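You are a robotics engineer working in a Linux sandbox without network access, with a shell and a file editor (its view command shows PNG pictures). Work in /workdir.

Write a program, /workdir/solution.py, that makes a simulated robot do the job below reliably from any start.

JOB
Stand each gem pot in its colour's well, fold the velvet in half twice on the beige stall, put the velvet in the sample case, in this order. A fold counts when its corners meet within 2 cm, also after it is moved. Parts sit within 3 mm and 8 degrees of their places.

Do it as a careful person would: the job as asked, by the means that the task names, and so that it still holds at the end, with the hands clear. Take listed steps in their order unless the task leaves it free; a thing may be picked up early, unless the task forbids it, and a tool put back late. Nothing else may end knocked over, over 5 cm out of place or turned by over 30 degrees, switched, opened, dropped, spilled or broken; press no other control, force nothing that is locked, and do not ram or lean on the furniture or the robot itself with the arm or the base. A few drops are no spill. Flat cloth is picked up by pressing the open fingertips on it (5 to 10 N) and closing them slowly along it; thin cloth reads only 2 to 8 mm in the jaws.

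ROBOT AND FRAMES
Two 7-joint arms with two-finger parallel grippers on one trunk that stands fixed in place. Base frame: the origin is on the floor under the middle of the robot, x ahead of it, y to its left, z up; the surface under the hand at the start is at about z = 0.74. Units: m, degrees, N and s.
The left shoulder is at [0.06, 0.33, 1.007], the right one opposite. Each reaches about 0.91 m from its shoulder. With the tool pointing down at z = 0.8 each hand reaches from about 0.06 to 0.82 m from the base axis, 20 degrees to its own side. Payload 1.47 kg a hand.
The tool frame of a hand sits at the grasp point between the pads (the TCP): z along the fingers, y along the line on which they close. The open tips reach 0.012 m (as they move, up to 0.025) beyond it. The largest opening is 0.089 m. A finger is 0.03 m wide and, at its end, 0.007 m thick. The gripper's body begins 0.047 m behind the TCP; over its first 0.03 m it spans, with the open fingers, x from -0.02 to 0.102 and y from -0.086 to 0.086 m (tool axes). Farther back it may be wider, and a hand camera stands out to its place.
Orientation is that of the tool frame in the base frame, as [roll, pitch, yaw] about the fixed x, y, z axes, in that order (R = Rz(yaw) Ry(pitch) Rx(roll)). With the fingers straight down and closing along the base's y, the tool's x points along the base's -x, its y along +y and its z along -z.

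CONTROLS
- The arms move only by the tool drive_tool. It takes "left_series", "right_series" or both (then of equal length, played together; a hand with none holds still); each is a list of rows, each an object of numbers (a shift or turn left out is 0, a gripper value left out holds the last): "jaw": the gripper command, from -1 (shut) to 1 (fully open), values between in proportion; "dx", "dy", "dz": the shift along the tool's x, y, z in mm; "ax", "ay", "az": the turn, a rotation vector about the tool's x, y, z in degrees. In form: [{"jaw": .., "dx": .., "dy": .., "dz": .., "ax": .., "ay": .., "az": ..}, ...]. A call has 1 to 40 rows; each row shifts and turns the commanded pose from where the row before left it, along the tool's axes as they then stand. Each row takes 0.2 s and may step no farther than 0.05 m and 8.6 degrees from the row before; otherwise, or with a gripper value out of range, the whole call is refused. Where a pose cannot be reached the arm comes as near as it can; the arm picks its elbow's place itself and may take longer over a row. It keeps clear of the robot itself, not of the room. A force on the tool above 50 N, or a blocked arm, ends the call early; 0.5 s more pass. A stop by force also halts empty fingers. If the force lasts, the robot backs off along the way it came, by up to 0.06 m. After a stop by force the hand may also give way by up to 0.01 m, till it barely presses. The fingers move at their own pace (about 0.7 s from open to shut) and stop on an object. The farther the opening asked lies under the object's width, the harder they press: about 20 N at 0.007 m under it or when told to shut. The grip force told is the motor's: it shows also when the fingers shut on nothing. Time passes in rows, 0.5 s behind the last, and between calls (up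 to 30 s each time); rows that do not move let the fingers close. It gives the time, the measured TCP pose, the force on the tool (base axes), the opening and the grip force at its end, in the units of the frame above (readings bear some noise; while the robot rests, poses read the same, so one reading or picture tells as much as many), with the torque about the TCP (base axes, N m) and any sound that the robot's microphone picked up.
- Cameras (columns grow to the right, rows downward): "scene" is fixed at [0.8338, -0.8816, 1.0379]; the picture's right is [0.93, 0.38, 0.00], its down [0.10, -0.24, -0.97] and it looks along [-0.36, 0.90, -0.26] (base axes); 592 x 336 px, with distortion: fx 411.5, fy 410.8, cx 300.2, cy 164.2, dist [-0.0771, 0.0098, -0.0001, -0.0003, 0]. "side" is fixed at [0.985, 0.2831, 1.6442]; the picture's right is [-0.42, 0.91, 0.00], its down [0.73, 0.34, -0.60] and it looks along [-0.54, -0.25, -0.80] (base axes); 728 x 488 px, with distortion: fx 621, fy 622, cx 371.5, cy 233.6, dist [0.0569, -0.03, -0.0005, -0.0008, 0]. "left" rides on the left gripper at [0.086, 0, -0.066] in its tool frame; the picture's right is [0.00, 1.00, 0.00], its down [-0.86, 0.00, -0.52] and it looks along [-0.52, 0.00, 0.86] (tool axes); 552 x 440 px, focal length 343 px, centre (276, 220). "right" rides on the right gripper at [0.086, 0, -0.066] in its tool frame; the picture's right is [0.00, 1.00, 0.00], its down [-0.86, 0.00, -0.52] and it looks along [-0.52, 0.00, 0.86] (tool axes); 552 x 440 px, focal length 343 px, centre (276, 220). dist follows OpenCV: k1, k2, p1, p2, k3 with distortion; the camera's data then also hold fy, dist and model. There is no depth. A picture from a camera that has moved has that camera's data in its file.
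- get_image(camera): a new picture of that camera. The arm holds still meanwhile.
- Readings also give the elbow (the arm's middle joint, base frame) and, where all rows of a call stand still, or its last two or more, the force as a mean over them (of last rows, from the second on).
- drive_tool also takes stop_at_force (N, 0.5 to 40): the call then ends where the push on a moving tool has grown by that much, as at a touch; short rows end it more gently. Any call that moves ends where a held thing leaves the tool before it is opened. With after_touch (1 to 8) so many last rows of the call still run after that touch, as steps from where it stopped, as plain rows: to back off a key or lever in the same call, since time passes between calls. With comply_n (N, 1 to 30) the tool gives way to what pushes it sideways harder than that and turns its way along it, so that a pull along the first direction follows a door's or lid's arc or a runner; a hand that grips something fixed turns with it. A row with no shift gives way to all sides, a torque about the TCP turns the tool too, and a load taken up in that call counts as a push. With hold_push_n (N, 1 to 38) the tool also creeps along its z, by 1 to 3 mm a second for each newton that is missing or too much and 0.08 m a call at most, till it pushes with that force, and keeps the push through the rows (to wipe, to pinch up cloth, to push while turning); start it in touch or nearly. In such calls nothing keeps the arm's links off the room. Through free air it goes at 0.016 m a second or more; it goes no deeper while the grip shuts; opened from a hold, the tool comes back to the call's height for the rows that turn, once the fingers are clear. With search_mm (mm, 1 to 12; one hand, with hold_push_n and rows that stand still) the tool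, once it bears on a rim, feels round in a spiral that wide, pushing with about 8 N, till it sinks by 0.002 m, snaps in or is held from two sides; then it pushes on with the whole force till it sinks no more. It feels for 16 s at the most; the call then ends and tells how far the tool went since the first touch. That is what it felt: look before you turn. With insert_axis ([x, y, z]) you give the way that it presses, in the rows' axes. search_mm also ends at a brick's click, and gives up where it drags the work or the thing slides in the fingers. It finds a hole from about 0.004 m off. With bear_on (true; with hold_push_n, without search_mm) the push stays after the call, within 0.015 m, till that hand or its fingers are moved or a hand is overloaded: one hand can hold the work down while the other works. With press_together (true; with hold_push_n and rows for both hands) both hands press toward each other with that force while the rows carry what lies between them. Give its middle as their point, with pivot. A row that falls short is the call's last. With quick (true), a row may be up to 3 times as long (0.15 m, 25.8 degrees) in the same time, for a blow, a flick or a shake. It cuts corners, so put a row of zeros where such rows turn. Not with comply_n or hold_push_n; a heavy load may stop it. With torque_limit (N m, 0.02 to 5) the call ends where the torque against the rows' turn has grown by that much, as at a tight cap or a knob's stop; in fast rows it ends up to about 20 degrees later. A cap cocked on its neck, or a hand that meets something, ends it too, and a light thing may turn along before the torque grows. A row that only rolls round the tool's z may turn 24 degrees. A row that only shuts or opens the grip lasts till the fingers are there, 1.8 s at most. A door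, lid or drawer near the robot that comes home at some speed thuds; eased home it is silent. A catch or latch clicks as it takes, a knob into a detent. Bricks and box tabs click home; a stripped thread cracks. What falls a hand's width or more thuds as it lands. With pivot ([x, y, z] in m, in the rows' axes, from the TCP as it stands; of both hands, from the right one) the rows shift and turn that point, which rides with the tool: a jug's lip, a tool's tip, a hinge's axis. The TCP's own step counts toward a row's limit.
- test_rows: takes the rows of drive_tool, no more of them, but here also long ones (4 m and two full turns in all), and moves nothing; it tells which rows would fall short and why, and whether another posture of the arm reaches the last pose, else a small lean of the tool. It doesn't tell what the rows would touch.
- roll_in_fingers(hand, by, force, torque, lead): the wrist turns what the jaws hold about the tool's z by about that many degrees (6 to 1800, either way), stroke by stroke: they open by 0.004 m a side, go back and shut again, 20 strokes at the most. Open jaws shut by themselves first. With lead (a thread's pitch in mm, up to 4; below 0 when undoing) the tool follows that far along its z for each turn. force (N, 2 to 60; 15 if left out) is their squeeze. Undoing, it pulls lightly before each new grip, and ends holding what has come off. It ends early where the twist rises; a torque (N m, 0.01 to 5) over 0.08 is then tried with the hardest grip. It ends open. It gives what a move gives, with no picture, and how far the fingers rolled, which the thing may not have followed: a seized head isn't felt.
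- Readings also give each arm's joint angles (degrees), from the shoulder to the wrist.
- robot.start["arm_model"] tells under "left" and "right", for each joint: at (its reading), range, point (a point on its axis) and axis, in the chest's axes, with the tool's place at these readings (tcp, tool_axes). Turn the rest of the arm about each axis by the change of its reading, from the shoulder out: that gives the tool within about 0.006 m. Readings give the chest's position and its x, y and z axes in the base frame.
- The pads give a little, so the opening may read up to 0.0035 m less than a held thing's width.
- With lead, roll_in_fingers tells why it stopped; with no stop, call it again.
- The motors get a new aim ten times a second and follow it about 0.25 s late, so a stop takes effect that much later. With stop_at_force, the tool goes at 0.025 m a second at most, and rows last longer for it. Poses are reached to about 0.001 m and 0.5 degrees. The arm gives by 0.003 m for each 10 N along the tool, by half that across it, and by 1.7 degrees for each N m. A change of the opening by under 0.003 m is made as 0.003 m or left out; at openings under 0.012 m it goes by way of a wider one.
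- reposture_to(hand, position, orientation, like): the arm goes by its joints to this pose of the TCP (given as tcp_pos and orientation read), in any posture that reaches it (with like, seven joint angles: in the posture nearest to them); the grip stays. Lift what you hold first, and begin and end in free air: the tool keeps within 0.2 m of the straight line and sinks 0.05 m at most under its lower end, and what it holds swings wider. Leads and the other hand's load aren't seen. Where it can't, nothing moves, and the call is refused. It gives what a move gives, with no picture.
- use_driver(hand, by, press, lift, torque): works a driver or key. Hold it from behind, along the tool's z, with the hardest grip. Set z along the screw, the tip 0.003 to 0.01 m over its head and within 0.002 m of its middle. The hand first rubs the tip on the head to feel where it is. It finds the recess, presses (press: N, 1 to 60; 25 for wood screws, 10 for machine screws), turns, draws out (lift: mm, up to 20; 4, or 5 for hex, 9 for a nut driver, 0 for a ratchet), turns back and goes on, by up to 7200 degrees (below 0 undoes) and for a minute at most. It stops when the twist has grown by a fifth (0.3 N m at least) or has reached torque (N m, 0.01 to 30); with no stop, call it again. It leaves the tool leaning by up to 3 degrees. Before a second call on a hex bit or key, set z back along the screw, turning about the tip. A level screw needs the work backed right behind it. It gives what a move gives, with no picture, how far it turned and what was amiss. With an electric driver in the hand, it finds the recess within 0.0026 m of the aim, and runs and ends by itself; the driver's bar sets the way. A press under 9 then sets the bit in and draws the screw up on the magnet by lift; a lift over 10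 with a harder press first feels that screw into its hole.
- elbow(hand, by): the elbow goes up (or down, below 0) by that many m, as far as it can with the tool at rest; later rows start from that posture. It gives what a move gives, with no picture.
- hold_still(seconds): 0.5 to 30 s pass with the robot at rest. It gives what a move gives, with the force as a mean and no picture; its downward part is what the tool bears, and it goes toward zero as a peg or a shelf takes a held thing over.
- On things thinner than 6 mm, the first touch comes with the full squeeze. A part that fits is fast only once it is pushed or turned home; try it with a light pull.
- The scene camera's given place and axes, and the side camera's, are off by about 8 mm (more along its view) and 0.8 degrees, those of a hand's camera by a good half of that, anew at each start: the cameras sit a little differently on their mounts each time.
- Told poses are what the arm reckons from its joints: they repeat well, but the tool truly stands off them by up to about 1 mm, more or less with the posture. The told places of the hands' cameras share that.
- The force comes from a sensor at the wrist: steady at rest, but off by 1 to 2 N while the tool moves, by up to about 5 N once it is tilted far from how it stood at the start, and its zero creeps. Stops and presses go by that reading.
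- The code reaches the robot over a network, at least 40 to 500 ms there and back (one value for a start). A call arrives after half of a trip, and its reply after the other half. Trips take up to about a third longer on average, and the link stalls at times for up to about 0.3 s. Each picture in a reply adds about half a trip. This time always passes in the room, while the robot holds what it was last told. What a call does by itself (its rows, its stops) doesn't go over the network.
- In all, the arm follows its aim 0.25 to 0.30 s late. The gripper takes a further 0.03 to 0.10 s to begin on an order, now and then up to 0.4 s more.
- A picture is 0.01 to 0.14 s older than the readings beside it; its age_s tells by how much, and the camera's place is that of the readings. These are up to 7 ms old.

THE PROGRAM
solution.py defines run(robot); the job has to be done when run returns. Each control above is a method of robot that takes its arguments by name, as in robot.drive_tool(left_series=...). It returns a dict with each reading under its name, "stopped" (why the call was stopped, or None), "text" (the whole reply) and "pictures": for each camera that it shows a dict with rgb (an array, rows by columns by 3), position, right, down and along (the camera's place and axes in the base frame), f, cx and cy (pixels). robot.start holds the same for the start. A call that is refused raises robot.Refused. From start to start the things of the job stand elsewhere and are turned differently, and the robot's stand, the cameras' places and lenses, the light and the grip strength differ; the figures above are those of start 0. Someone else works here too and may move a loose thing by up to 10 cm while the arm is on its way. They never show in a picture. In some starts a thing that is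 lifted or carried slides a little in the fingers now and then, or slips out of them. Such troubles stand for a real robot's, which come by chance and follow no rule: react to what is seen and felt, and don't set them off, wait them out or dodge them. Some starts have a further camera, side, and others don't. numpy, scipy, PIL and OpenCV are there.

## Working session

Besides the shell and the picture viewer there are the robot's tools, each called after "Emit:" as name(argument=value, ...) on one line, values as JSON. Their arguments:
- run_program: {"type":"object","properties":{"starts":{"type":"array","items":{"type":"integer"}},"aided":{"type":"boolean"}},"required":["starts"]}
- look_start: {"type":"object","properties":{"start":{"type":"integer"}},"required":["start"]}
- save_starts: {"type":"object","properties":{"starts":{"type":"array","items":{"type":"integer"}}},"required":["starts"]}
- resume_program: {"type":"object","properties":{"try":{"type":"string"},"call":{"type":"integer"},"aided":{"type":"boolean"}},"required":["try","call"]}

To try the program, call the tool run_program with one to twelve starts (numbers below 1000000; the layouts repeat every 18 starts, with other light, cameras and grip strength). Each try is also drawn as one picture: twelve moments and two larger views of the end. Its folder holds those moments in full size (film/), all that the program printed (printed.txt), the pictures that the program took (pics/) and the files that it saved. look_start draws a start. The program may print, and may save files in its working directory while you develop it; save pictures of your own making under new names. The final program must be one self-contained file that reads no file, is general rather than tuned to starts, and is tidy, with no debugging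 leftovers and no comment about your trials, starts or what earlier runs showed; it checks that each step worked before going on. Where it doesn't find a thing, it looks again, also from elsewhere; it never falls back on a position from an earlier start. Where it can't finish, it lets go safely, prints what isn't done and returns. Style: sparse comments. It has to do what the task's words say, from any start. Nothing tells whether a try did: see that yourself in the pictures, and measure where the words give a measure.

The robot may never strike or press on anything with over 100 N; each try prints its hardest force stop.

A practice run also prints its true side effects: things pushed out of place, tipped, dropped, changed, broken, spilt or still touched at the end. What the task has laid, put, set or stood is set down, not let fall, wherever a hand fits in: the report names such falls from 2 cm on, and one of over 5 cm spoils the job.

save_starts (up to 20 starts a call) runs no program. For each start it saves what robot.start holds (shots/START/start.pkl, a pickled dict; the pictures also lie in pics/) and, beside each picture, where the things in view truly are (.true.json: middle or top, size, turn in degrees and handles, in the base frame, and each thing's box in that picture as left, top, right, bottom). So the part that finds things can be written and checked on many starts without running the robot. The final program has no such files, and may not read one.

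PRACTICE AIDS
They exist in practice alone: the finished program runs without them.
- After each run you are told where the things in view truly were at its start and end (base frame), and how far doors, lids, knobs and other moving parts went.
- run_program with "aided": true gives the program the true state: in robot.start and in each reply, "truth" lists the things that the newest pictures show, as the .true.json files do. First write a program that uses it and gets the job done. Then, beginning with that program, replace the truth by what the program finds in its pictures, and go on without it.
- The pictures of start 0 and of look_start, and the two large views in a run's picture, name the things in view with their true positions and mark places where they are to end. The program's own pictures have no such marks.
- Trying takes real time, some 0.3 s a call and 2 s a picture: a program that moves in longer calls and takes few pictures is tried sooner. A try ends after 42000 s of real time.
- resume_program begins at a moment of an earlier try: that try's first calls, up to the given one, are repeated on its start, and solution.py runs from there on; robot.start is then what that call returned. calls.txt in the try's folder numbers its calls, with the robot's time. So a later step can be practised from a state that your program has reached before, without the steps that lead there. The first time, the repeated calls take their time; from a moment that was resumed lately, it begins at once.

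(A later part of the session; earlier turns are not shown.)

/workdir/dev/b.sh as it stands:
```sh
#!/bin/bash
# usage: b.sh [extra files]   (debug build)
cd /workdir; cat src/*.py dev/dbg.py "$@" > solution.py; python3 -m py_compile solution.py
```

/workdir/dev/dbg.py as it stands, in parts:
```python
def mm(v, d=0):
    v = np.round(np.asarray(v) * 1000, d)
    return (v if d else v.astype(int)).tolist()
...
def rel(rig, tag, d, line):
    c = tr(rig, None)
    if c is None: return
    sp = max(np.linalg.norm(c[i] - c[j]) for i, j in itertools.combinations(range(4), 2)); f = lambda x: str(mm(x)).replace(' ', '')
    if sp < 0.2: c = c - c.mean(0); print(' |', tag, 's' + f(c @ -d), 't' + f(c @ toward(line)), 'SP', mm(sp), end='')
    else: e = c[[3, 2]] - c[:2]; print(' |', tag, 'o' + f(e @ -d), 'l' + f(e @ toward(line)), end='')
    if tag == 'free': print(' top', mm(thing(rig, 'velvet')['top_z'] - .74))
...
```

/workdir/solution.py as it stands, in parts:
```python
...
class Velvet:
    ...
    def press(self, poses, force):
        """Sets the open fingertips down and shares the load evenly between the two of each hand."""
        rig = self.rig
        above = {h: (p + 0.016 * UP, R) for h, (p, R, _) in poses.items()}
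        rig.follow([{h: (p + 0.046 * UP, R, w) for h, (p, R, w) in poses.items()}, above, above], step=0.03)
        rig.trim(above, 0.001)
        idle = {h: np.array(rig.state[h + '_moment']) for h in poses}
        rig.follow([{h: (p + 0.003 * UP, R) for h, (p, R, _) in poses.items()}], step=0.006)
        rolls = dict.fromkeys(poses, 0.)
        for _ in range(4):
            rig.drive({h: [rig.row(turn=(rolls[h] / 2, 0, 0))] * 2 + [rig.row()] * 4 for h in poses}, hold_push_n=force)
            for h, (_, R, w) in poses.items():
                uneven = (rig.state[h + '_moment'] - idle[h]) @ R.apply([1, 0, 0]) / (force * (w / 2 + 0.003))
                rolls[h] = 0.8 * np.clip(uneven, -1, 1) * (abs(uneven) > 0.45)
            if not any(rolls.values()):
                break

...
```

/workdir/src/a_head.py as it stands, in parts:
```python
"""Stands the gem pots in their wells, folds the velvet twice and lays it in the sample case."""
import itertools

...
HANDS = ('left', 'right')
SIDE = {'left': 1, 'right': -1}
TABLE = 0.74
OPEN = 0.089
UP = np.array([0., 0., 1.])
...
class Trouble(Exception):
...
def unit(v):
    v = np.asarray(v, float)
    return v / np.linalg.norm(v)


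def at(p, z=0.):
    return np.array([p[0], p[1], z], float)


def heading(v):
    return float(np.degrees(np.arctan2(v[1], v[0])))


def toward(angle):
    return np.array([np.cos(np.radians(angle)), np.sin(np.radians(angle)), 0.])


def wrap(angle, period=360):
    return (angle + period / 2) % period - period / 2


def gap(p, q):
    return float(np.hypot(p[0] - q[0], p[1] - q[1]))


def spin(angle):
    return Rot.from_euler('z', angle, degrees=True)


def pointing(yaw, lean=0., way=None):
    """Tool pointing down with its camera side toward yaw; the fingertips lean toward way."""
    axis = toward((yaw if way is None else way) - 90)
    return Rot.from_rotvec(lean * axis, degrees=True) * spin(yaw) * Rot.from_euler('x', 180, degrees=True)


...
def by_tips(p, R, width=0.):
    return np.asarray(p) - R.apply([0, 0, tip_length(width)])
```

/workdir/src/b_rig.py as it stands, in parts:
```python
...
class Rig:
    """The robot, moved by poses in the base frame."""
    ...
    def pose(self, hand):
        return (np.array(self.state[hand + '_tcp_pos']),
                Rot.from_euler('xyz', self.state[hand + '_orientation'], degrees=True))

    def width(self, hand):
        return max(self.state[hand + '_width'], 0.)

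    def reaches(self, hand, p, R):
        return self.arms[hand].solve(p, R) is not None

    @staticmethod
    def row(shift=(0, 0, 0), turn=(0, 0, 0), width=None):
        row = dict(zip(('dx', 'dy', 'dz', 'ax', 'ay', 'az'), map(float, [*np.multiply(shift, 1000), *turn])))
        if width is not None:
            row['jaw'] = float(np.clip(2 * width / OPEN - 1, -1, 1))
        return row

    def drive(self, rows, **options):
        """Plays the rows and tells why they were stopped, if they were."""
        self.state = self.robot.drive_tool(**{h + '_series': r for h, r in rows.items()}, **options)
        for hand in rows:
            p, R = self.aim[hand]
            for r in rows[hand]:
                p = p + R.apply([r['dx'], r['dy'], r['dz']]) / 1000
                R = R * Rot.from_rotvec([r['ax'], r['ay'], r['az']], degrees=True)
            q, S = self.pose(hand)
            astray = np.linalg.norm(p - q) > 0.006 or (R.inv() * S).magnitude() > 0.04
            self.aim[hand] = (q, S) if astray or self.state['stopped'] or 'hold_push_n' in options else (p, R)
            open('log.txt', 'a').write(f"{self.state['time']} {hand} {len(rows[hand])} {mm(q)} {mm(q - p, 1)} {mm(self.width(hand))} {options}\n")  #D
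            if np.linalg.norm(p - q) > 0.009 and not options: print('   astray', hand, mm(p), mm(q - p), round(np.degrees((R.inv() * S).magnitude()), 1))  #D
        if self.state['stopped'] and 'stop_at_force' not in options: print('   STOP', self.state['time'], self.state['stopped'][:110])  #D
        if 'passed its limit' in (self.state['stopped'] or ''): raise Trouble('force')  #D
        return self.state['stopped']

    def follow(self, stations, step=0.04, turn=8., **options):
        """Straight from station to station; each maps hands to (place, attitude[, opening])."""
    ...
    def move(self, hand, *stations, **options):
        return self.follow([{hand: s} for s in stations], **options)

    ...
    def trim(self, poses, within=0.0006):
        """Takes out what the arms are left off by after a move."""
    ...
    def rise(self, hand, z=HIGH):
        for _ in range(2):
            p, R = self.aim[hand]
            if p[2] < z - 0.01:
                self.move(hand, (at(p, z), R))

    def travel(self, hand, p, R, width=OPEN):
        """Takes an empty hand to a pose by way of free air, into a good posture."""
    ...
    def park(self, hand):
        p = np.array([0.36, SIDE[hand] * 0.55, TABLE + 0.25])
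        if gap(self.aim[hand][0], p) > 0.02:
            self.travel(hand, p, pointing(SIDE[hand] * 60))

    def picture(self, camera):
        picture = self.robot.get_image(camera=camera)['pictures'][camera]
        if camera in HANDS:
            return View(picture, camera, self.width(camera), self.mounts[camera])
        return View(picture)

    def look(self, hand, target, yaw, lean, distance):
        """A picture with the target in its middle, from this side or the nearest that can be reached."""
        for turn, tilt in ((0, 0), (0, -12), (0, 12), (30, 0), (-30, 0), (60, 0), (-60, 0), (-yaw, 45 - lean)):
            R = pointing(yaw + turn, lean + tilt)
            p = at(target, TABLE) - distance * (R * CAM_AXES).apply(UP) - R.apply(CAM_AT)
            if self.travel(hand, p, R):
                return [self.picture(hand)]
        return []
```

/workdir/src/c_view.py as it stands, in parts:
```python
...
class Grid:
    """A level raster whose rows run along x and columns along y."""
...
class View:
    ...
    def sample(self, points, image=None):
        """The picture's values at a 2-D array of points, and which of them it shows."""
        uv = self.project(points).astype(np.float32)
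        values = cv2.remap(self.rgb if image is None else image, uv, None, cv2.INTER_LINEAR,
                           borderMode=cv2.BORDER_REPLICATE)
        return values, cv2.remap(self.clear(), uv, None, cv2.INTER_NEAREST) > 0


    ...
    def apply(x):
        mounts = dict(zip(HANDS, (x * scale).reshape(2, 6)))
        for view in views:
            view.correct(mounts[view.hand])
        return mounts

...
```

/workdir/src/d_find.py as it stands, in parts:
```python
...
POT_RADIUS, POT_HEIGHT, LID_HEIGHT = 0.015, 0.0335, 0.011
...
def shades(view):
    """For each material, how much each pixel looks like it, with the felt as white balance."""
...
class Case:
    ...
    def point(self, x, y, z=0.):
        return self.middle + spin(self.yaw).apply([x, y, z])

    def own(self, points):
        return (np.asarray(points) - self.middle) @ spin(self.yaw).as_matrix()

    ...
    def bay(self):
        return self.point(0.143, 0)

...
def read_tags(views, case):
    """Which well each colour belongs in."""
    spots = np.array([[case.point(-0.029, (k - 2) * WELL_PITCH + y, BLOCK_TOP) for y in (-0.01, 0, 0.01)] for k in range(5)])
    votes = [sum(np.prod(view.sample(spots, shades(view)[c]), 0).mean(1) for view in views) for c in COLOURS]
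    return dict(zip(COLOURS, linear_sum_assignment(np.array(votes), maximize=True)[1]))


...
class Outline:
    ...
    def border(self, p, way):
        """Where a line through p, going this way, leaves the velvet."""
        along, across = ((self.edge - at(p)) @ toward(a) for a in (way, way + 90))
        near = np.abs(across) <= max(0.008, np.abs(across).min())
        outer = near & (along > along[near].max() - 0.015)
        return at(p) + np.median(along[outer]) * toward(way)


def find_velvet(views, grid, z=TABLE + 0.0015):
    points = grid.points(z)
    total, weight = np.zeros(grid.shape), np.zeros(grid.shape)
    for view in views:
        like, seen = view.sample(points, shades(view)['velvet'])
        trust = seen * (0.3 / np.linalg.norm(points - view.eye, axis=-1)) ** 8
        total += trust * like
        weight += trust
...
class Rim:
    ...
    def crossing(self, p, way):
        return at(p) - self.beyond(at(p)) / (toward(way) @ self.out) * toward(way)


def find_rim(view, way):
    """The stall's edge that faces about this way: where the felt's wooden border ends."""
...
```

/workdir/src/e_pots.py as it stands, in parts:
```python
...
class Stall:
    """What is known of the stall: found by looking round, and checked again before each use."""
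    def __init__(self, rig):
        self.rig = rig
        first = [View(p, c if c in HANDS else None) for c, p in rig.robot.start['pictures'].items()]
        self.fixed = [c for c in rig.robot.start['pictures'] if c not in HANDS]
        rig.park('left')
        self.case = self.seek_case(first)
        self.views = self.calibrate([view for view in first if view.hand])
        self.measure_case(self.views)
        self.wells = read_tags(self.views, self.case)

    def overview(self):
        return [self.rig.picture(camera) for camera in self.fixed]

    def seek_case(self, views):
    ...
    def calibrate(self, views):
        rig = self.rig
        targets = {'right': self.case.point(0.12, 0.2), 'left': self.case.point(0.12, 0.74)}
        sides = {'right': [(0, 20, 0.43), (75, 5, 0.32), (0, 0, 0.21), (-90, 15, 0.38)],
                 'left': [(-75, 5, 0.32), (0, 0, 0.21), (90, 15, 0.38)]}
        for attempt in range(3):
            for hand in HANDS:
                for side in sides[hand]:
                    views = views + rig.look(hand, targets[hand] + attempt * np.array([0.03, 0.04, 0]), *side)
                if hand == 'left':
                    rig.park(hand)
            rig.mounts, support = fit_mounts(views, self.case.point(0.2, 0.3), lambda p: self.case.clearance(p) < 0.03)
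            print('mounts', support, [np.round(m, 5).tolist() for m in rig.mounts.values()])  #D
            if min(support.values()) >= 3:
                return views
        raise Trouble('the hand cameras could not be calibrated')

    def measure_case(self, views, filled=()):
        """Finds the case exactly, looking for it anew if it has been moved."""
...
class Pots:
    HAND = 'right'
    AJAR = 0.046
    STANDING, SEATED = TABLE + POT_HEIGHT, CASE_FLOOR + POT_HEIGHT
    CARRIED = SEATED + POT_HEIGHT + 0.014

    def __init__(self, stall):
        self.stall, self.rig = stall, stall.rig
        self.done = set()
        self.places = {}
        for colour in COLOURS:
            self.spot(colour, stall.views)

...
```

```bash
cd /workdir && cat > src/f_velvet.py <<'E'


# ---------------------------------------------------------------- the velvet

def pair(middle, height, line, half, lean=0., width=0.):
    """Both hands on a line, the left one ahead, closing across it; lean tips the fingers to its right."""
    poses = {}
    for hand, side in SIDE.items():
        R = pointing(line + 90 - 90 * side, lean, line - 90)
        poses[hand] = by_tips(at(middle, TABLE + height) + side * half * toward(line), R, width), R, width
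    return poses


def under(p, height, way, lean, width=0.):
    """A hand that leans along way, with its lower fingertip at this height over p."""
    R = pointing(way + 90, lean, way)
    across = R.apply([0, 1, 0])
    return by_tips(at(p, TABLE + height) + np.sign(across[2]) * across * width / 2, R, width), R, width


class Velvet:
    """The first fold is pinched up along its crease. After that the velvet is only taken by its faces,
    where it hangs over the stall's end, so that its layers cannot shift."""

    HAND = 'left'
    OVERHANG, SLANT, AJAR = 0.026, 55, 0.06

    def __init__(self, stall):
        self.stall, self.rig = stall, stall.rig
        self.rig.park('right')
        seen = find_velvet(stall.views, Grid(stall.spot(0.3, 0.4), (0.3, 0.4), 0.003))
        self.outline = self.locate(seen.middle if seen else stall.spot(0.25, 0.35), 0.44)
        self.size, self.area = self.outline.sides.mean(), self.outline.area
        self.open_side = 0

    def locate(self, guess, distance, hand=HAND):
        """Looks for the velvet where it should be, then all over the stall."""
        for target in [guess] + [self.stall.spot(x, y) for y in (0.25, 0.6, 0.9) for x in (0.15, 0.4)]:
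            views = []
            for yaw in (0, -50, 50):
                views += self.rig.look(hand, target - 0.13 * distance * toward(yaw), yaw, 25, distance)
                outline = find_velvet(views, Grid(target, 0.32, 0.001))
                if outline is None:
                    break
                if outline.whole:
                    self.outline = outline
                    return outline
                target = outline.middle
            distance = 0.4
        raise Trouble('the velvet was not found')

    def held(self, hand):
        return 0.0012 < self.rig.width(hand) < 0.013

    def press(self, poses, force):
        """Sets the open fingertips down and shares the load evenly between the two of each hand."""
        rig = self.rig
        above = {h: (p + 0.016 * UP, R) for h, (p, R, _) in poses.items()}
        rig.follow([{h: (p + 0.046 * UP, R, w) for h, (p, R, w) in poses.items()}, above, above], step=0.03)
        rig.trim(above, 0.001)
        idle = {h: np.array(rig.state[h + '_moment']) for h in poses}
        rig.follow([{h: (p + 0.003 * UP, R) for h, (p, R, _) in poses.items()}], step=0.006)
        rolls = dict.fromkeys(poses, 0.)
        for _ in range(4):
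            rig.drive({h: [rig.row(turn=(rolls[h] / 2, 0, 0))] * 2 + [rig.row()] * 4 for h in poses}, hold_push_n=force)
            for h, (_, R, w) in poses.items():
                uneven = (rig.state[h + '_moment'] - idle[h]) @ R.apply([1, 0, 0]) / (force * (w / 2 + 0.003))
                rolls[h] = 0.8 * np.clip(uneven, -1, 1) * (abs(uneven) > 0.45)
            if not any(rolls.values()):
                break

    def ease_off(self, hands):
        self.rig.drive({h: [self.rig.row((0, 0, -0.004))] * 2 + [self.rig.row()] * 2 for h in hands})
        self.rig.aim.update({h: self.rig.pose(h) for h in hands})

    def slide(self, spot, yaw, goal, turn):
        """Draws the velvet over the felt under the open fingertips, and looks where it lies then."""
        rig, hand, width, R, middle = self.rig, self.HAND, 0.08, pointing(yaw), self.outline.middle
        if not rig.travel(hand, at(spot, rig.HIGH), R):
            raise Trouble('the velvet is out of reach')
        if self.outline.shown(rig.picture(hand)):
            self.press({hand: (by_tips(at(spot, TABLE), R, width), R, width)}, 6)
            p, R = rig.aim[hand]
            rig.move(hand, *[(p + t * at(goal - spot), spin(t * turn) * R) for t in (0.5, 1)], step=0.01, turn=2, hold_push_n=6)
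            self.ease_off([hand])
            middle = goal + spin(turn).apply(middle - spot)
        else: print('   NOT SHOWN')  #D
        self.locate(middle, 0.1 + np.sqrt(self.outline.area))

    def pinch_crease(self, place):
        """Pinches up the velvet's middle line at both ends; gives its middle, direction and half length."""
        rig, width = self.rig, 0.04
        for _ in range(5):
            o = self.outline
            hover = pair(o.middle, 0.12, o.yaw + 90, 0.13, width=OPEN)
            lifted = pair(o.middle, 0.17, o.yaw + 90, 0.14)
            if abs(o.yaw) > 25 or not all(rig.reaches(h, *poses[h][:2]) for h in HANDS for poses in (hover, lifted)):
                rig.park('right')
                goal = place + 0.04 * toward(0)
                lead = 0.06 * unit(goal - o.middle)
                self.slide(o.middle + lead, 0, goal + spin(-o.yaw).apply(lead), -o.yaw)
                continue
            if not all(rig.travel(h, *hover[h]) for h in HANDS):
                continue
            o = find_velvet([rig.picture(h) for h in HANDS], Grid(o.middle, 0.3, 0.001))
            if o: print('  open', mm(o.sides), mm(o.middle - self.outline.middle), round(o.yaw - self.outline.yaw, 1))  #D
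            if o and gap(o.middle, self.outline.middle) < 0.01 and np.ptp(o.sides) < 0.025:
                left, right = (o.border(np.mean(o.side(a), 0), a) for a in (o.yaw + 90, o.yaw - 90))
                middle, line, half = (left + right) / 2, heading(left - right), gap(left, right) / 2 - 0.016
                self.press(pair(middle, 0, line, half, width=width), 8)
                closing = [rig.row(width=w) for w in (*np.linspace(width, 0, 8), 0, 0)]
                rig.drive(dict.fromkeys(HANDS, closing), hold_push_n=8)
                self.ease_off(HANDS)
                print('  widths', [mm(rig.width(h), 1) for h in HANDS], end='')  #D
                if all(map(self.held, HANDS)):
                    return middle, line, half
                rig.drive(dict.fromkeys(HANDS, closing[::-1]), hold_push_n=4)
                self.ease_off(HANDS)
            rig.park('right')
            self.locate(self.outline.middle, 0.44)
        raise Trouble('the velvet could not be pinched up')

    def fold_once(self):
        """Lifts the crease till both halves hang from it, then draws them out flat toward the robot."""
        rig, stall, end = self.rig, self.stall, 95
        place = np.array([max(0.53, stall.spot(0.14, 0.4)[0]), max(0.17, stall.case.point(0.14, 0.37)[1]), 0])
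        start, line, half = self.pinch_crease(place)
        away, hanging = toward(end - 90), self.size / 2 - 0.02
        last = place - (self.size / 4 - 0.02) * away
        first = last + (hanging + 0.04) * away
        rig.follow([pair(start + t * (first - start), hanging + 0.025, line + t * (end - line), half, 15 * t)
                    for t in (*np.linspace(0, 1, 6), 1, 1)], step=0.02, turn=5)
        if not all(map(self.held, HANDS)):
            raise Trouble('the velvet slipped from the fingers')
        rig.follow([pair(first - 0.02 * away, hanging - 0.008, end, half, 15), pair(first - 0.05 * away, hanging - 0.02, end, half, 15),
                    pair(last, 0.012, end, half, 30)], step=0.013)
        rig.follow([pair(last, 0.012 + w / 4, end, half, 30, w) for w in (0.013, 0.013, 0.025, 0.04)]
                   + [pair(last - 0.04 * away, 0.06, end, half, 30, 0.04)], step=0.015)
        rel(rig, 'free', -away, end)  #D
        rig.park('right')
        self.open_side = end - 90
        self.check_fold(self.locate(place, 0.33), 1)

    def check_fold(self, outline, folds):
        """Layers that lie 2 cm apart make the outline larger than this."""
        short, long = np.sort([outline.sides[::2].max(), outline.sides[1::2].max()])
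        print('  fold', folds, mm(outline.sides), mm(self.size), round(outline.area / self.area * 2 ** folds, 2))  #D
        if short > self.size / 2 + 0.012 or long > self.size / folds + 0.02 or abs(outline.area / self.area * 2 ** folds - 1) > 0.15:
            raise Trouble("the velvet's corners do not meet")

    def scooping(self, p, way):
        """The poses that take the lower finger down past the overhang, in under it, and up with its swing."""
        rim, inward = self.stall.end, toward(way)
        p = rim.crossing(p, way)
        clear = 0.004 + 0.015 * abs(np.tan(np.radians(way - rim.way)))
        path = ((0.02, 0.13, -25), (clear + 0.032, 0.02, -8), (clear + 0.032, -0.033, -5), (clear, -0.035, 0), (clear, -0.035, 0),
                (0.014, -0.024, 0), (0.016, -0.011, 0), (0.009, 0.004, 0), (0.009, 0.004, 0))
        return [under(p - out * inward, height, way, self.SLANT + lean, self.AJAR) for out, height, lean in path], p - 0.009 * inward

    def hang_over(self, facing, inset):
        """Slides the side that faces this way out over the stall's end; gives where and which way to take it."""
        rim, o = self.stall.end, self.outline

        def grip_line():
            way = facing + wrap(o.yaw - facing, 90)
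            corner, other = o.side(way)
            return corner + inset * unit(other - corner), way

        p, facing = grip_line()
        depth = gap(o.border(p, facing), o.border(p, facing + 180))
        station = self.stall.spot(0.025 + self.size / 2 - inset, 0)
        ways = [way for way in rim.way - 180 + np.arange(0, 31, 10)
                if all(self.rig.reaches(self.HAND, *pose[:2]) for pose in self.scooping(station + 0.01 * rim.out, way)[0])]
        if not ways:
            raise Trouble("the stall's end is out of reach")
        goal = station - self.OVERHANG * toward(ways[0])
        for _ in range(5):
            grip = o.border(p, facing + 180) + depth * toward(facing)
            turn = wrap(ways[0] + 180 - facing)
            if _: print('  over', mm(grip - goal)[:2], round(turn, 1), 'way', round(ways[0]), end='')  #D
            if abs((grip - goal) @ rim.out) < 0.005 and gap(grip, goal) < 0.015 and abs(turn) < 5:
                return grip, facing - 180
            spot = o.middle + 0.015 * toward(facing - 90) + (depth - self.size / 2) / 4 * toward(facing)
            self.slide(spot, facing - 90, goal + spin(turn).apply(spot - grip), turn)
            if gap(self.outline.middle, goal) < gap(o.middle, goal) - 0.03 or gap(self.outline.middle, goal) < depth / 2 + 0.02:
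                facing += turn
            o = self.outline
            p, facing = grip_line()
        raise Trouble("the velvet could not be slid to the stall's end")

    def take(self, p, way, thickness):
        """Takes the overhanging edge by its faces; gives the place of the fingertips, or None."""
        rig, hand = self.rig, self.HAND
        poses, tips = self.scooping(p, way)
        if not rig.travel(hand, *poses[0]) or rig.move(hand, poses[1], step=0.02):
            return None
        if not rig.move(hand, *poses[2:], step=0.005, stop_at_force=10):
            rig.move(hand, *[under(tips, 0.004, way, self.SLANT, w) for w in (*np.linspace(self.AJAR, 0, 14), 0, 0)])
            print(' took', mm(rig.width(hand), 1), end=''); rig.picture(hand)  #D
            if self.held(hand) and rig.width(hand) > thickness:
                return tips
            rig.grip([hand], 0.02)
        p, R = rig.aim[hand]
        rig.move(hand, (p - 0.03 * toward(way), R), poses[1], poses[0], step=0.01)
        return None

    def fetch(self, facing, inset, thickness):
        for _ in range(3):
            grip, way = self.hang_over(facing, inset)
            tips = self.take(grip, way, thickness)
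            if tips is not None:
                return tips, way
            facing = way + 180
            self.locate(self.outline.middle, 0.33)
            self.slide(self.outline.middle, facing - 90, self.outline.middle + 0.06 * toward(way), 0)
        raise Trouble("the velvet's edge could not be taken")

    def fold_again(self):
        """Takes one end and drapes it onto the other, mirroring its loose corners onto theirs."""
        rig, hand, out = self.rig, self.HAND, self.stall.end.out
        length = gap(*self.outline.side(self.open_side))
        start, taken = self.fetch(self.open_side + 90, 0.07, 0.0018)
        resting, moving = self.outline.side(taken + 90)
        moving = moving + (gap(moving, resting) - length) / (toward(taken) @ out) * out
        across = unit(resting - moving)
        end = start + ((resting + moving - 2 * start) @ across) * across
        way = taken + 2 * wrap(heading(across) - taken)
        rig.move(hand, under((start + end) / 2, 0.39 * self.size, heading(across), 0), *[under(end, 0.014, way, -50)] * 2, step=0.013, turn=5)
        if not self.held(hand):
            raise Trouble('the velvet slipped from the fingers')
        rig.move(hand, *[under(end, 0.014, way, -50, w) for w in (0.013, 0.013, 0.02)],
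                 under(end + 0.045 * across, 0.03, way, -50, 0.02), step=0.013)
        rig.rise(hand)
        rel(rig, 'free', -across, way + 90)  #D
        self.open_side = heading(across) + 90
        self.check_fold(self.locate(end - 0.06 * across, 0.26), 2)

    def laying(self, inset):
        """The poses that hang the packet into the bay and draw it out flat; the last place and way."""
        case = self.stall.case
        way = case.yaw - 90
        middle = case.bay() + (self.size / 4 - 0.006 - inset) * toward(case.yaw)
        end = middle - (self.size / 4 - 0.019) * toward(way)
        for ahead, turn in ((0.04, 0), (0.04, 10), (0.02, 10), (0.01, 20), (-0.01, 30)):
            poses = [under(middle + ahead * toward(way), height, way + turn, 60) for height in (0.185, 0.145)]
            if all(self.rig.reaches(self.HAND, *pose[:2]) for pose in poses):
                return poses + [under(end, 0.026, way, 35)] * 2, end, way
        raise Trouble('the case is out of reach')

    def put_in_case(self):
        rig, hand, stall, inset = self.rig, self.HAND, self.stall, 0.05
        stall.watch_case()
        poses = self.laying(inset)[0]
        tips, way = self.fetch(self.open_side, inset, 0.0026)
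        rel(rig, 'held', toward(way), way - 90)  #D
        rig.move(hand, under(tips + 0.05 * toward(way), 0.11, way, 30), under(tips + 0.13 * toward(way), 0.195, way, 20),
                 poses[0], poses[0], step=0.025)
        if not self.held(hand):
            raise Trouble('the velvet slipped from the fingers')
        stall.watch_case()
        poses, end, way = self.laying(inset)
        rig.move(hand, *poses, step=0.013)
        rig.picture(hand); rig.picture('right')  #D
        rig.move(hand, *[under(end, 0.026, way, 35, w) for w in (0.013, 0.013, 0.02)],
                 *[under(end - back * toward(way), height, way, 35, 0.02) for back, height in ((0.025, 0.042), (0.06, 0.1))], step=0.01)
        rel(rig, 'free', toward(way), way - 90)  #D
        rig.park(hand)
        outline = self.locate(stall.case.bay(), 0.3, 'right')
        self.check_fold(outline, 2)
        print('  in bay', mm(np.abs(stall.case.own(outline.edge) - stall.case.own(stall.case.bay())).max(0)))  #D
        if np.abs(stall.case.own(outline.edge) - stall.case.own(stall.case.bay())).max() > 0.118:
            raise Trouble('the velvet does not lie wholly in the case')
E
cat > src/g_main.py <<'E'


# ---------------------------------------------------------------- the job

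def run(robot):
    rig = Rig(robot)
    todo = ['standing the gem pots in their wells', 'the first fold', 'the second fold', 'putting the velvet in the case']
    try:
        stall = Stall(rig)
        if not SKIP: Pots(stall).run()  #D
        #F Pots(stall).run()
        del todo[0]
        velvet = Velvet(stall)
        for step in (velvet.fold_once, velvet.fold_again, velvet.put_in_case):
            step()
            del todo[0]
    except (Trouble, robot.Refused) as why:
        print(f'Not done: {", ".join(todo)} ({why}).')
    rig.withdraw()
SKIP = False  #D
E
python3 - <<'E'
s=open('src/d_find.py').read()
s=s.replace('''        return at(p) + np.median(along[outer]) * toward(way)
''','''        return at(p) + np.median(along[outer]) * toward(way)

    def shown(self, view):
        """Whether the view still shows the velvet on this outline."""
        inward = self.middle - self.edge
        inward *= 0.014 / np.linalg.norm(inward, axis=1, keepdims=True)
        like, seen = view.sample(self.edge + TABLE * UP + [inward, -inward], shades(view)['velvet'])
        steps = (like[0] - like[1])[seen.all(0)]
        return len(steps) > 20 and np.mean(steps > 0.3) > 0.7
''')
open('src/d_find.py','w').write(s)
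s=open('src/b_rig.py').read()
s=s.replace("""        if 'passed its limit' in (self.state['stopped'] or ''): raise Trouble('force')  #D
""","""        if 'passed its limit' in (self.state['stopped'] or ''):
            raise Trouble('a hand ran into something')
""")
s=s.replace('''    def picture(self''','''    def withdraw(self):
        """Sets down whatever is still held and takes both hands clear."""
        for hand in HANDS:
            with contextlib.suppress(Trouble, self.robot.Refused):
                if self.state[hand + '_grasp_force'] > 5 and self.width(hand) > 0.001:
                    p, R = self.aim[hand]
                    self.move(hand, (at(p, min(p[2], TABLE + 0.03)), R), step=0.005, stop_at_force=4)
                    self.grip([hand], self.width(hand) + 0.015)
                self.park(hand)

    def picture(self''')
s=s.replace("""            if self.travel(hand, p, R):
                return [self""","""            if np.linalg.norm(p - self.aim[hand][0]) < 0.005 or self.travel(hand, p, R):
                return [self""")
open('src/b_rig.py','w').write(s)
s=open('src/a_head.py').read()
s=s.replace("import itertools","import contextlib\nimport itertools")
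open('src/a_head.py','w').write(s)
s=open('src/e_pots.py').read()
s=s.replace('''        self.fixed = [c for c in rig.robot.start['pictures'] if c not in HANDS]
''','')
s=s.replace('''    def overview(self):
        return [self.rig.picture(camera) for camera in self.fixed]
''','''    def spot(self, inward, along):
        """The place so far from the stall's near edge and from its left end."""
        return self.near.crossing(self.end.point, self.end.way + 90) - inward * self.near.out - along * self.end.out

    def seek_rims(self):
        """The stall's near edge and its left end."""
        near = end = None
        for x, y in ((0.02, 0.82), (0.08, 0.72), (-0.02, 0.92), (0.15, 0.85), (0, 0.6)):
            for view in self.rig.look('left', self.case.middle + (x, y, 0), 0, 20, 0.4):
                near, end = near or find_rim(view, 180), end or find_rim(view, 90)
            if near and end:
                self.rig.park('left')
                return near, end
        raise Trouble("the stall's edges were not found")
''')
s=s.replace('''        self.wells = read_tags(self.views, self.case)
''','''        self.wells = read_tags(self.views, self.case)
        self.near, self.end = self.seek_rims()
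        print('rims', mm(self.spot(0, 0) - self.case.middle), round(self.near.way, 1), round(self.end.way, 1))  #D
''')
s=s.replace('''    @staticmethod
    def tags_in_row''','''    def watch_case(self):
        """Measures the filled case from its right, which leaves the way over it free."""
        self.measure_case(self.rig.look('right', self.case.point(0.03, 0), 90, 60, 0.4), range(5))

    @staticmethod
    def tags_in_row''')
s=s.replace("CARRIED = SEATED + POT_HEIGHT + 0.014","CARRIED = SEATED + POT_HEIGHT + 0.008")
s=s.replace("""            print('mounts', support, [np.round(m, 5).tolist() for m in rig.mounts.values()])  #D
""","""            open('mounts.txt', 'w').write(repr({h: m.tolist() for h, m in rig.mounts.items()}))  #D
""")
open('src/e_pots.py','w').write(s)
s=open('dev/dbg.py').read()
s+='''
import builtins
def print(*a, **k):
    builtins.print(*a, **k, file=open('notes.txt', 'a'))
    if a and str(a[0]).startswith('Not done'): builtins.print(*a)
'''
open('dev/dbg.py','w').write(s)
E
dev/b.sh
```

```text
(no output)
```

Emit:
run_program(starts=[0,3,5,10,11,12,14,16], aided=true)

```text
start 0: the program ran to its end; ended at 463 s after 229 calls; force stops 0; side effects: none; picture: runs/040_start0/film.png
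truly, at the start (base frame, m): red gem pot middle [0.438, -0.116, 0.757], turned 13.0 degrees; yellow gem pot middle [0.518, -0.004, 0.757], turned 174.0 degrees; green gem pot middle [0.558, -0.113, 0.757], turned 95.0 degrees; blue gem pot middle [0.67, -0.032, 0.757], turned -133.0 degrees; black gem pot middle [0.489, -0.057, 0.757], turned 158.0 degrees; velvet middle [0.636, 0.237, 0.74], its own corners [[0.438, 0.367, 0.741], [0.506, 0.05, 0.741], [0.823, 0.112, 0.742], [0.755, 0.428, 0.741]], 100% lying open; beige stall top [0.735, 0.01, 0.74], turned -90.0 degrees; sample case top [0.63, -0.305, 0.746], turned -90.0 degrees; sample case middle [0.598, -0.305, 0.755], turned -90.0 degrees
truly, at the end (base frame, m): red gem pot middle [0.491, -0.21, 0.763], turned 11.0 degrees; yellow gem pot middle [0.489, -0.257, 0.763], turned 173.0 degrees; green gem pot middle [0.488, -0.304, 0.763], turned 95.0 degrees; blue gem pot middle [0.489, -0.35, 0.763], turned -133.0 degrees; black gem pot middle [0.488, -0.397, 0.763], turned 156.0 degrees; velvet middle [0.506, 0.42, 0.742], its own corners [[0.576, 0.594, 0.741], [0.585, 0.271, 0.741], [0.585, 0.258, 0.743], [0.575, 0.579, 0.742]], 53% lying open; beige stall top [0.735, 0.01, 0.74], turned -90.0 degrees; sample case top [0.632, -0.306, 0.746], turned -91.0 degrees; sample case middle [0.6, -0.306, 0.755], turned -91.0 degrees
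Not done: the second fold, putting the velvet in the case (the velvet's edge could not be taken).

start 3: the program ran to its end; ended at 467 s after 197 calls; force stops 0; side effects: none; picture: runs/040_start3/film.png
truly, at the start (base frame, m): red gem pot middle [0.69, -0.01, 0.757], turned -22.0 degrees; yellow gem pot middle [0.434, -0.118, 0.757], turned -145.0 degrees; green gem pot middle [0.633, -0.008, 0.757], turned -17.0 degrees; blue gem pot middle [0.638, -0.117, 0.757], turned 22.0 degrees; black gem pot middle [0.579, -0.045, 0.757], turned 1.0 degrees; velvet middle [0.672, 0.196, 0.74], its own corners [[0.459, 0.299, 0.741], [0.568, -0.006, 0.741], [0.874, 0.097, 0.742], [0.765, 0.401, 0.741]], 100% lying open; beige stall top [0.735, 0.01, 0.74], turned -90.0 degrees; sample case top [0.63, -0.305, 0.746], turned -90.0 degrees; sample case middle [0.598, -0.305, 0.755], turned -90.0 degrees
truly, at the end (base frame, m): red gem pot middle [0.49, -0.208, 0.763], turned -66.0 degrees; yellow gem pot middle [0.49, -0.256, 0.763], turned -144.0 degrees; green gem pot middle [0.49, -0.302, 0.763], turned -17.0 degrees; blue gem pot middle [0.49, -0.35, 0.763], turned 22.0 degrees; black gem pot middle [0.49, -0.397, 0.763], turned 1.0 degrees; velvet middle [0.635, -0.299, 0.757], its own corners [[0.707, -0.227, 0.75], [0.707, -0.231, 0.747], [0.715, -0.23, 0.747], [0.699, -0.23, 0.749]], 24% lying open; beige stall top [0.735, 0.01, 0.74], turned -90.0 degrees; sample case top [0.633, -0.302, 0.746], turned -90.0 degrees; sample case middle [0.601, -0.302, 0.755], turned -90.0 degrees

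start 5: the program ran to its end; ended at 341 s after 168 calls; force stops 0; side effects: none; picture: runs/040_start5/film.png
truly, at the start (base frame, m): red gem pot middle [0.539, -0.222, 0.757], turned 74.0 degrees; yellow gem pot middle [0.559, -0.149, 0.757], turned -112.0 degrees; green gem pot middle [0.618, -0.131, 0.757], turned 157.0 degrees; blue gem pot middle [0.465, -0.108, 0.757], turned 157.0 degrees; black gem pot middle [0.389, -0.224, 0.757], turned -34.0 degrees; velvet middle [0.428, 0.125, 0.74], its own corners [[0.261, 0.292, 0.741], [0.264, -0.031, 0.741], [0.586, -0.035, 0.742], [0.584, 0.288, 0.741]], 100% lying open; beige stall top [0.585, -0.09, 0.74], turned -90.0 degrees; sample case top [0.48, -0.405, 0.746], turned -90.0 degrees; sample case middle [0.448, -0.405, 0.755], turned -90.0 degrees
truly, at the end (base frame, m): red gem pot middle [0.338, -0.309, 0.763], turned 74.0 degrees; yellow gem pot middle [0.337, -0.357, 0.763], turned -127.0 degrees; green gem pot middle [0.338, -0.403, 0.763], turned 157.0 degrees; blue gem pot middle [0.337, -0.45, 0.763], turned 157.0 degrees; black gem pot middle [0.338, -0.498, 0.763], turned -34.0 degrees; velvet middle [0.487, -0.396, 0.753], its own corners [[0.553, -0.313, 0.751], [0.553, -0.319, 0.747], [0.558, -0.316, 0.748], [0.552, -0.318, 0.749]], 26% lying open; beige stall top [0.585, -0.09, 0.74], turned -90.0 degrees; sample case top [0.48, -0.403, 0.746], turned -90.0 degrees; sample case middle [0.448, -0.403, 0.755], turned -90.0 degrees

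start 10: the program ran to its end; ended at 432 s after 218 calls; force stops 0; side effects: none; picture: runs/040_start10/film.png
truly, at the start (base frame, m): red gem pot middle [0.687, 0.049, 0.757], turned -117.0 degrees; yellow gem pot middle [0.487, -0.008, 0.757], turned -77.0 degrees; green gem pot middle [0.338, -0.052, 0.757], turned 94.0 degrees; blue gem pot middle [0.422, 0.111, 0.757], turned 75.0 degrees; black gem pot middle [0.508, 0.088, 0.757], turned -22.0 degrees; velvet middle [0.495, 0.316, 0.74], its own corners [[0.314, 0.468, 0.741], [0.344, 0.146, 0.741], [0.666, 0.17, 0.742], [0.636, 0.492, 0.741]], 100% lying open; beige stall top [0.635, 0.11, 0.74], turned -90.0 degrees; sample case top [0.53, -0.205, 0.746], turned -90.0 degrees; sample case middle [0.498, -0.205, 0.755], turned -90.0 degrees
truly, at the end (base frame, m): red gem pot middle [0.39, -0.109, 0.763], turned -177.0 degrees; yellow gem pot middle [0.388, -0.157, 0.763], turned -77.0 degrees; green gem pot middle [0.389, -0.203, 0.763], turned 94.0 degrees; blue gem pot middle [0.389, -0.25, 0.763], turned 79.0 degrees; black gem pot middle [0.387, -0.298, 0.763], turned -23.0 degrees; velvet middle [0.393, 0.527, 0.742], its own corners [[0.471, 0.695, 0.741], [0.47, 0.372, 0.741], [0.468, 0.365, 0.743], [0.47, 0.687, 0.742]], 53% lying open; beige stall top [0.635, 0.11, 0.74], turned -90.0 degrees; sample case top [0.532, -0.205, 0.746], turned -90.0 degrees; sample case middle [0.5, -0.205, 0.755], turned -90.0 degrees
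Not done: the second fold, putting the velvet in the case (the velvet's edge could not be taken).

start 11: the program ran to its end; ended at 322 s after 170 calls; force stops 0; side effects: none; picture: runs/040_start11/film.png
truly, at the start (base frame, m): red gem pot middle [0.476, -0.143, 0.757], turned 96.0 degrees; yellow gem pot middle [0.624, -0.115, 0.757], turned 88.0 degrees; green gem pot middle [0.696, -0.133, 0.757], turned -112.0 degrees; blue gem pot middle [0.484, -0.073, 0.757], turned 152.0 degrees; black gem pot middle [0.414, -0.119, 0.757], turned -70.0 degrees; velvet middle [0.598, 0.193, 0.74], its own corners [[0.482, 0.399, 0.741], [0.397, 0.087, 0.741], [0.707, -0.004, 0.742], [0.792, 0.308, 0.741]], 100% lying open; beige stall top [0.685, -0.04, 0.74], turned -90.0 degrees; sample case top [0.58, -0.355, 0.746], turned -90.0 degrees; sample case middle [0.548, -0.355, 0.755], turned -90.0 degrees
truly, at the end (base frame, m): red gem pot middle [0.442, -0.259, 0.763], turned 95.0 degrees; yellow gem pot middle [0.441, -0.306, 0.763], turned 81.0 degrees; green gem pot middle [0.44, -0.354, 0.763], turned -118.0 degrees; blue gem pot middle [0.438, -0.401, 0.763], turned 151.0 degrees; black gem pot middle [0.414, -0.119, 0.757], turned -70.0 degrees; velvet middle [0.598, 0.193, 0.74], its own corners [[0.482, 0.399, 0.741], [0.397, 0.087, 0.741], [0.707, -0.004, 0.742], [0.792, 0.308, 0.741]], 100% lying open; beige stall top [0.685, -0.04, 0.74], turned -90.0 degrees; sample case top [0.583, -0.355, 0.746], turned -91.0 degrees; sample case middle [0.551, -0.355, 0.755], turned -91.0 degrees
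Not done: the first fold, the second fold, putting the velvet in the case (the velvet could not be pinched up).

start 12: the program ran to its end; ended at 396 s after 195 calls; force stops 0; side effects: none; picture: runs/040_start12/film.png
truly, at the start (base frame, m): red gem pot middle [0.531, -0.157, 0.757], turned -53.0 degrees; yellow gem pot middle [0.364, -0.097, 0.757], turned -3.0 degrees; green gem pot middle [0.422, -0.102, 0.757], turned 77.0 degrees; blue gem pot middle [0.418, -0.191, 0.757], turned 154.0 degrees; black gem pot middle [0.568, -0.096, 0.757], turned -64.0 degrees; velvet middle [0.459, 0.165, 0.74], its own corners [[0.295, 0.335, 0.741], [0.292, 0.011, 0.741], [0.615, 0.002, 0.742], [0.618, 0.325, 0.741]], 100% lying open; beige stall top [0.535, -0.04, 0.74], turned -90.0 degrees; sample case top [0.43, -0.355, 0.746], turned -90.0 degrees; sample case middle [0.398, -0.355, 0.755], turned -90.0 degrees; bracelet roll middle [0.82, -0.04, 0.776], turned -91.0 degrees
truly, at the end (base frame, m): red gem pot middle [0.288, -0.26, 0.763], turned -53.0 degrees; yellow gem pot middle [0.287, -0.306, 0.763], turned -9.0 degrees; green gem pot middle [0.288, -0.353, 0.763], turned 77.0 degrees; blue gem pot middle [0.288, -0.4, 0.763], turned 154.0 degrees; black gem pot middle [0.286, -0.446, 0.763], turned -64.0 degrees; velvet middle [0.433, -0.349, 0.752], its own corners [[0.499, -0.266, 0.752], [0.497, -0.263, 0.747], [0.503, -0.264, 0.749], [0.495, -0.269, 0.75]], 26% lying open; beige stall top [0.535, -0.04, 0.74], turned -90.0 degrees; sample case top [0.43, -0.354, 0.746], turned -90.0 degrees; sample case middle [0.398, -0.354, 0.755], turned -90.0 degrees

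start 14: the program ran to its end; ended at 342 s after 171 calls; force stops 0; side effects: none; picture: runs/040_start14/film.png
truly, at the start (base frame, m): red gem pot middle [0.548, -0.095, 0.757], turned -148.0 degrees; yellow gem pot middle [0.379, -0.052, 0.757], turned 45.0 degrees; green gem pot middle [0.478, 0.017, 0.757], turned -8.0 degrees; blue gem pot middle [0.395, 0.032, 0.757], turned 175.0 degrees; black gem pot middle [0.573, -0.002, 0.757], turned -45.0 degrees; velvet middle [0.469, 0.314, 0.74], its own corners [[0.378, 0.532, 0.741], [0.257, 0.232, 0.741], [0.554, 0.105, 0.742], [0.675, 0.405, 0.741]], 100% lying open; beige stall top [0.585, 0.06, 0.74], turned -90.0 degrees; sample case top [0.48, -0.255, 0.746], turned -90.0 degrees; sample case middle [0.448, -0.255, 0.755], turned -90.0 degrees
truly, at the end (base frame, m): red gem pot middle [0.337, -0.161, 0.763], turned -148.0 degrees; yellow gem pot middle [0.338, -0.208, 0.763], turned 45.0 degrees; green gem pot middle [0.337, -0.255, 0.763], turned -7.0 degrees; blue gem pot middle [0.337, -0.302, 0.763], turned 172.0 degrees; black gem pot middle [0.337, -0.349, 0.763], turned -45.0 degrees; velvet middle [0.484, -0.249, 0.755], its own corners [[0.555, -0.176, 0.75], [0.555, -0.179, 0.747], [0.559, -0.177, 0.748], [0.553, -0.18, 0.749]], 25% lying open; beige stall top [0.585, 0.06, 0.74], turned -90.0 degrees; sample case top [0.48, -0.255, 0.746], turned -90.0 degrees; sample case middle [0.448, -0.255, 0.755], turned -90.0 degrees

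start 16: the program ran to its end; ended at 231 s after 143 calls; force stops 0; side effects: none; picture: runs/040_start16/film.png
truly, at the start (base frame, m): red gem pot middle [0.765, -0.116, 0.757], turned 177.0 degrees; yellow gem pot middle [0.702, -0.055, 0.757], turned -60.0 degrees; green gem pot middle [0.598, -0.038, 0.757], turned -23.0 degrees; blue gem pot middle [0.571, -0.097, 0.757], turned -174.0 degrees; black gem pot middle [0.5, -0.081, 0.757], turned 59.0 degrees; velvet middle [0.617, 0.24, 0.74], its own corners [[0.425, 0.378, 0.741], [0.479, 0.059, 0.741], [0.799, 0.108, 0.742], [0.744, 0.426, 0.741]], 100% lying open; beige stall top [0.735, 0.01, 0.74], turned -90.0 degrees; sample case top [0.63, -0.305, 0.746], turned -90.0 degrees; sample case middle [0.598, -0.305, 0.755], turned -90.0 degrees
truly, at the end (base frame, m): red gem pot middle [0.487, -0.21, 0.763], turned 117.0 degrees; yellow gem pot middle [0.588, -0.247, 0.761], turned 0.0 degrees; green gem pot middle [0.486, -0.305, 0.763], turned -23.0 degrees; blue gem pot middle [0.487, -0.351, 0.763], turned -172.0 degrees; black gem pot middle [0.487, -0.398, 0.763], turned 62.0 degrees; velvet middle [0.617, 0.24, 0.74], its own corners [[0.425, 0.378, 0.741], [0.479, 0.059, 0.741], [0.799, 0.108, 0.742], [0.744, 0.426, 0.741]], 100% lying open; beige stall top [0.735, 0.01, 0.74], turned -90.0 degrees; sample case top [0.63, -0.305, 0.746], turned -90.0 degrees; sample case middle [0.598, -0.305, 0.755], turned -90.0 degrees
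Not done: standing the gem pots in their wells, the first fold, the second fold, putting the velvet in the case (the yellow pot was not found).
```

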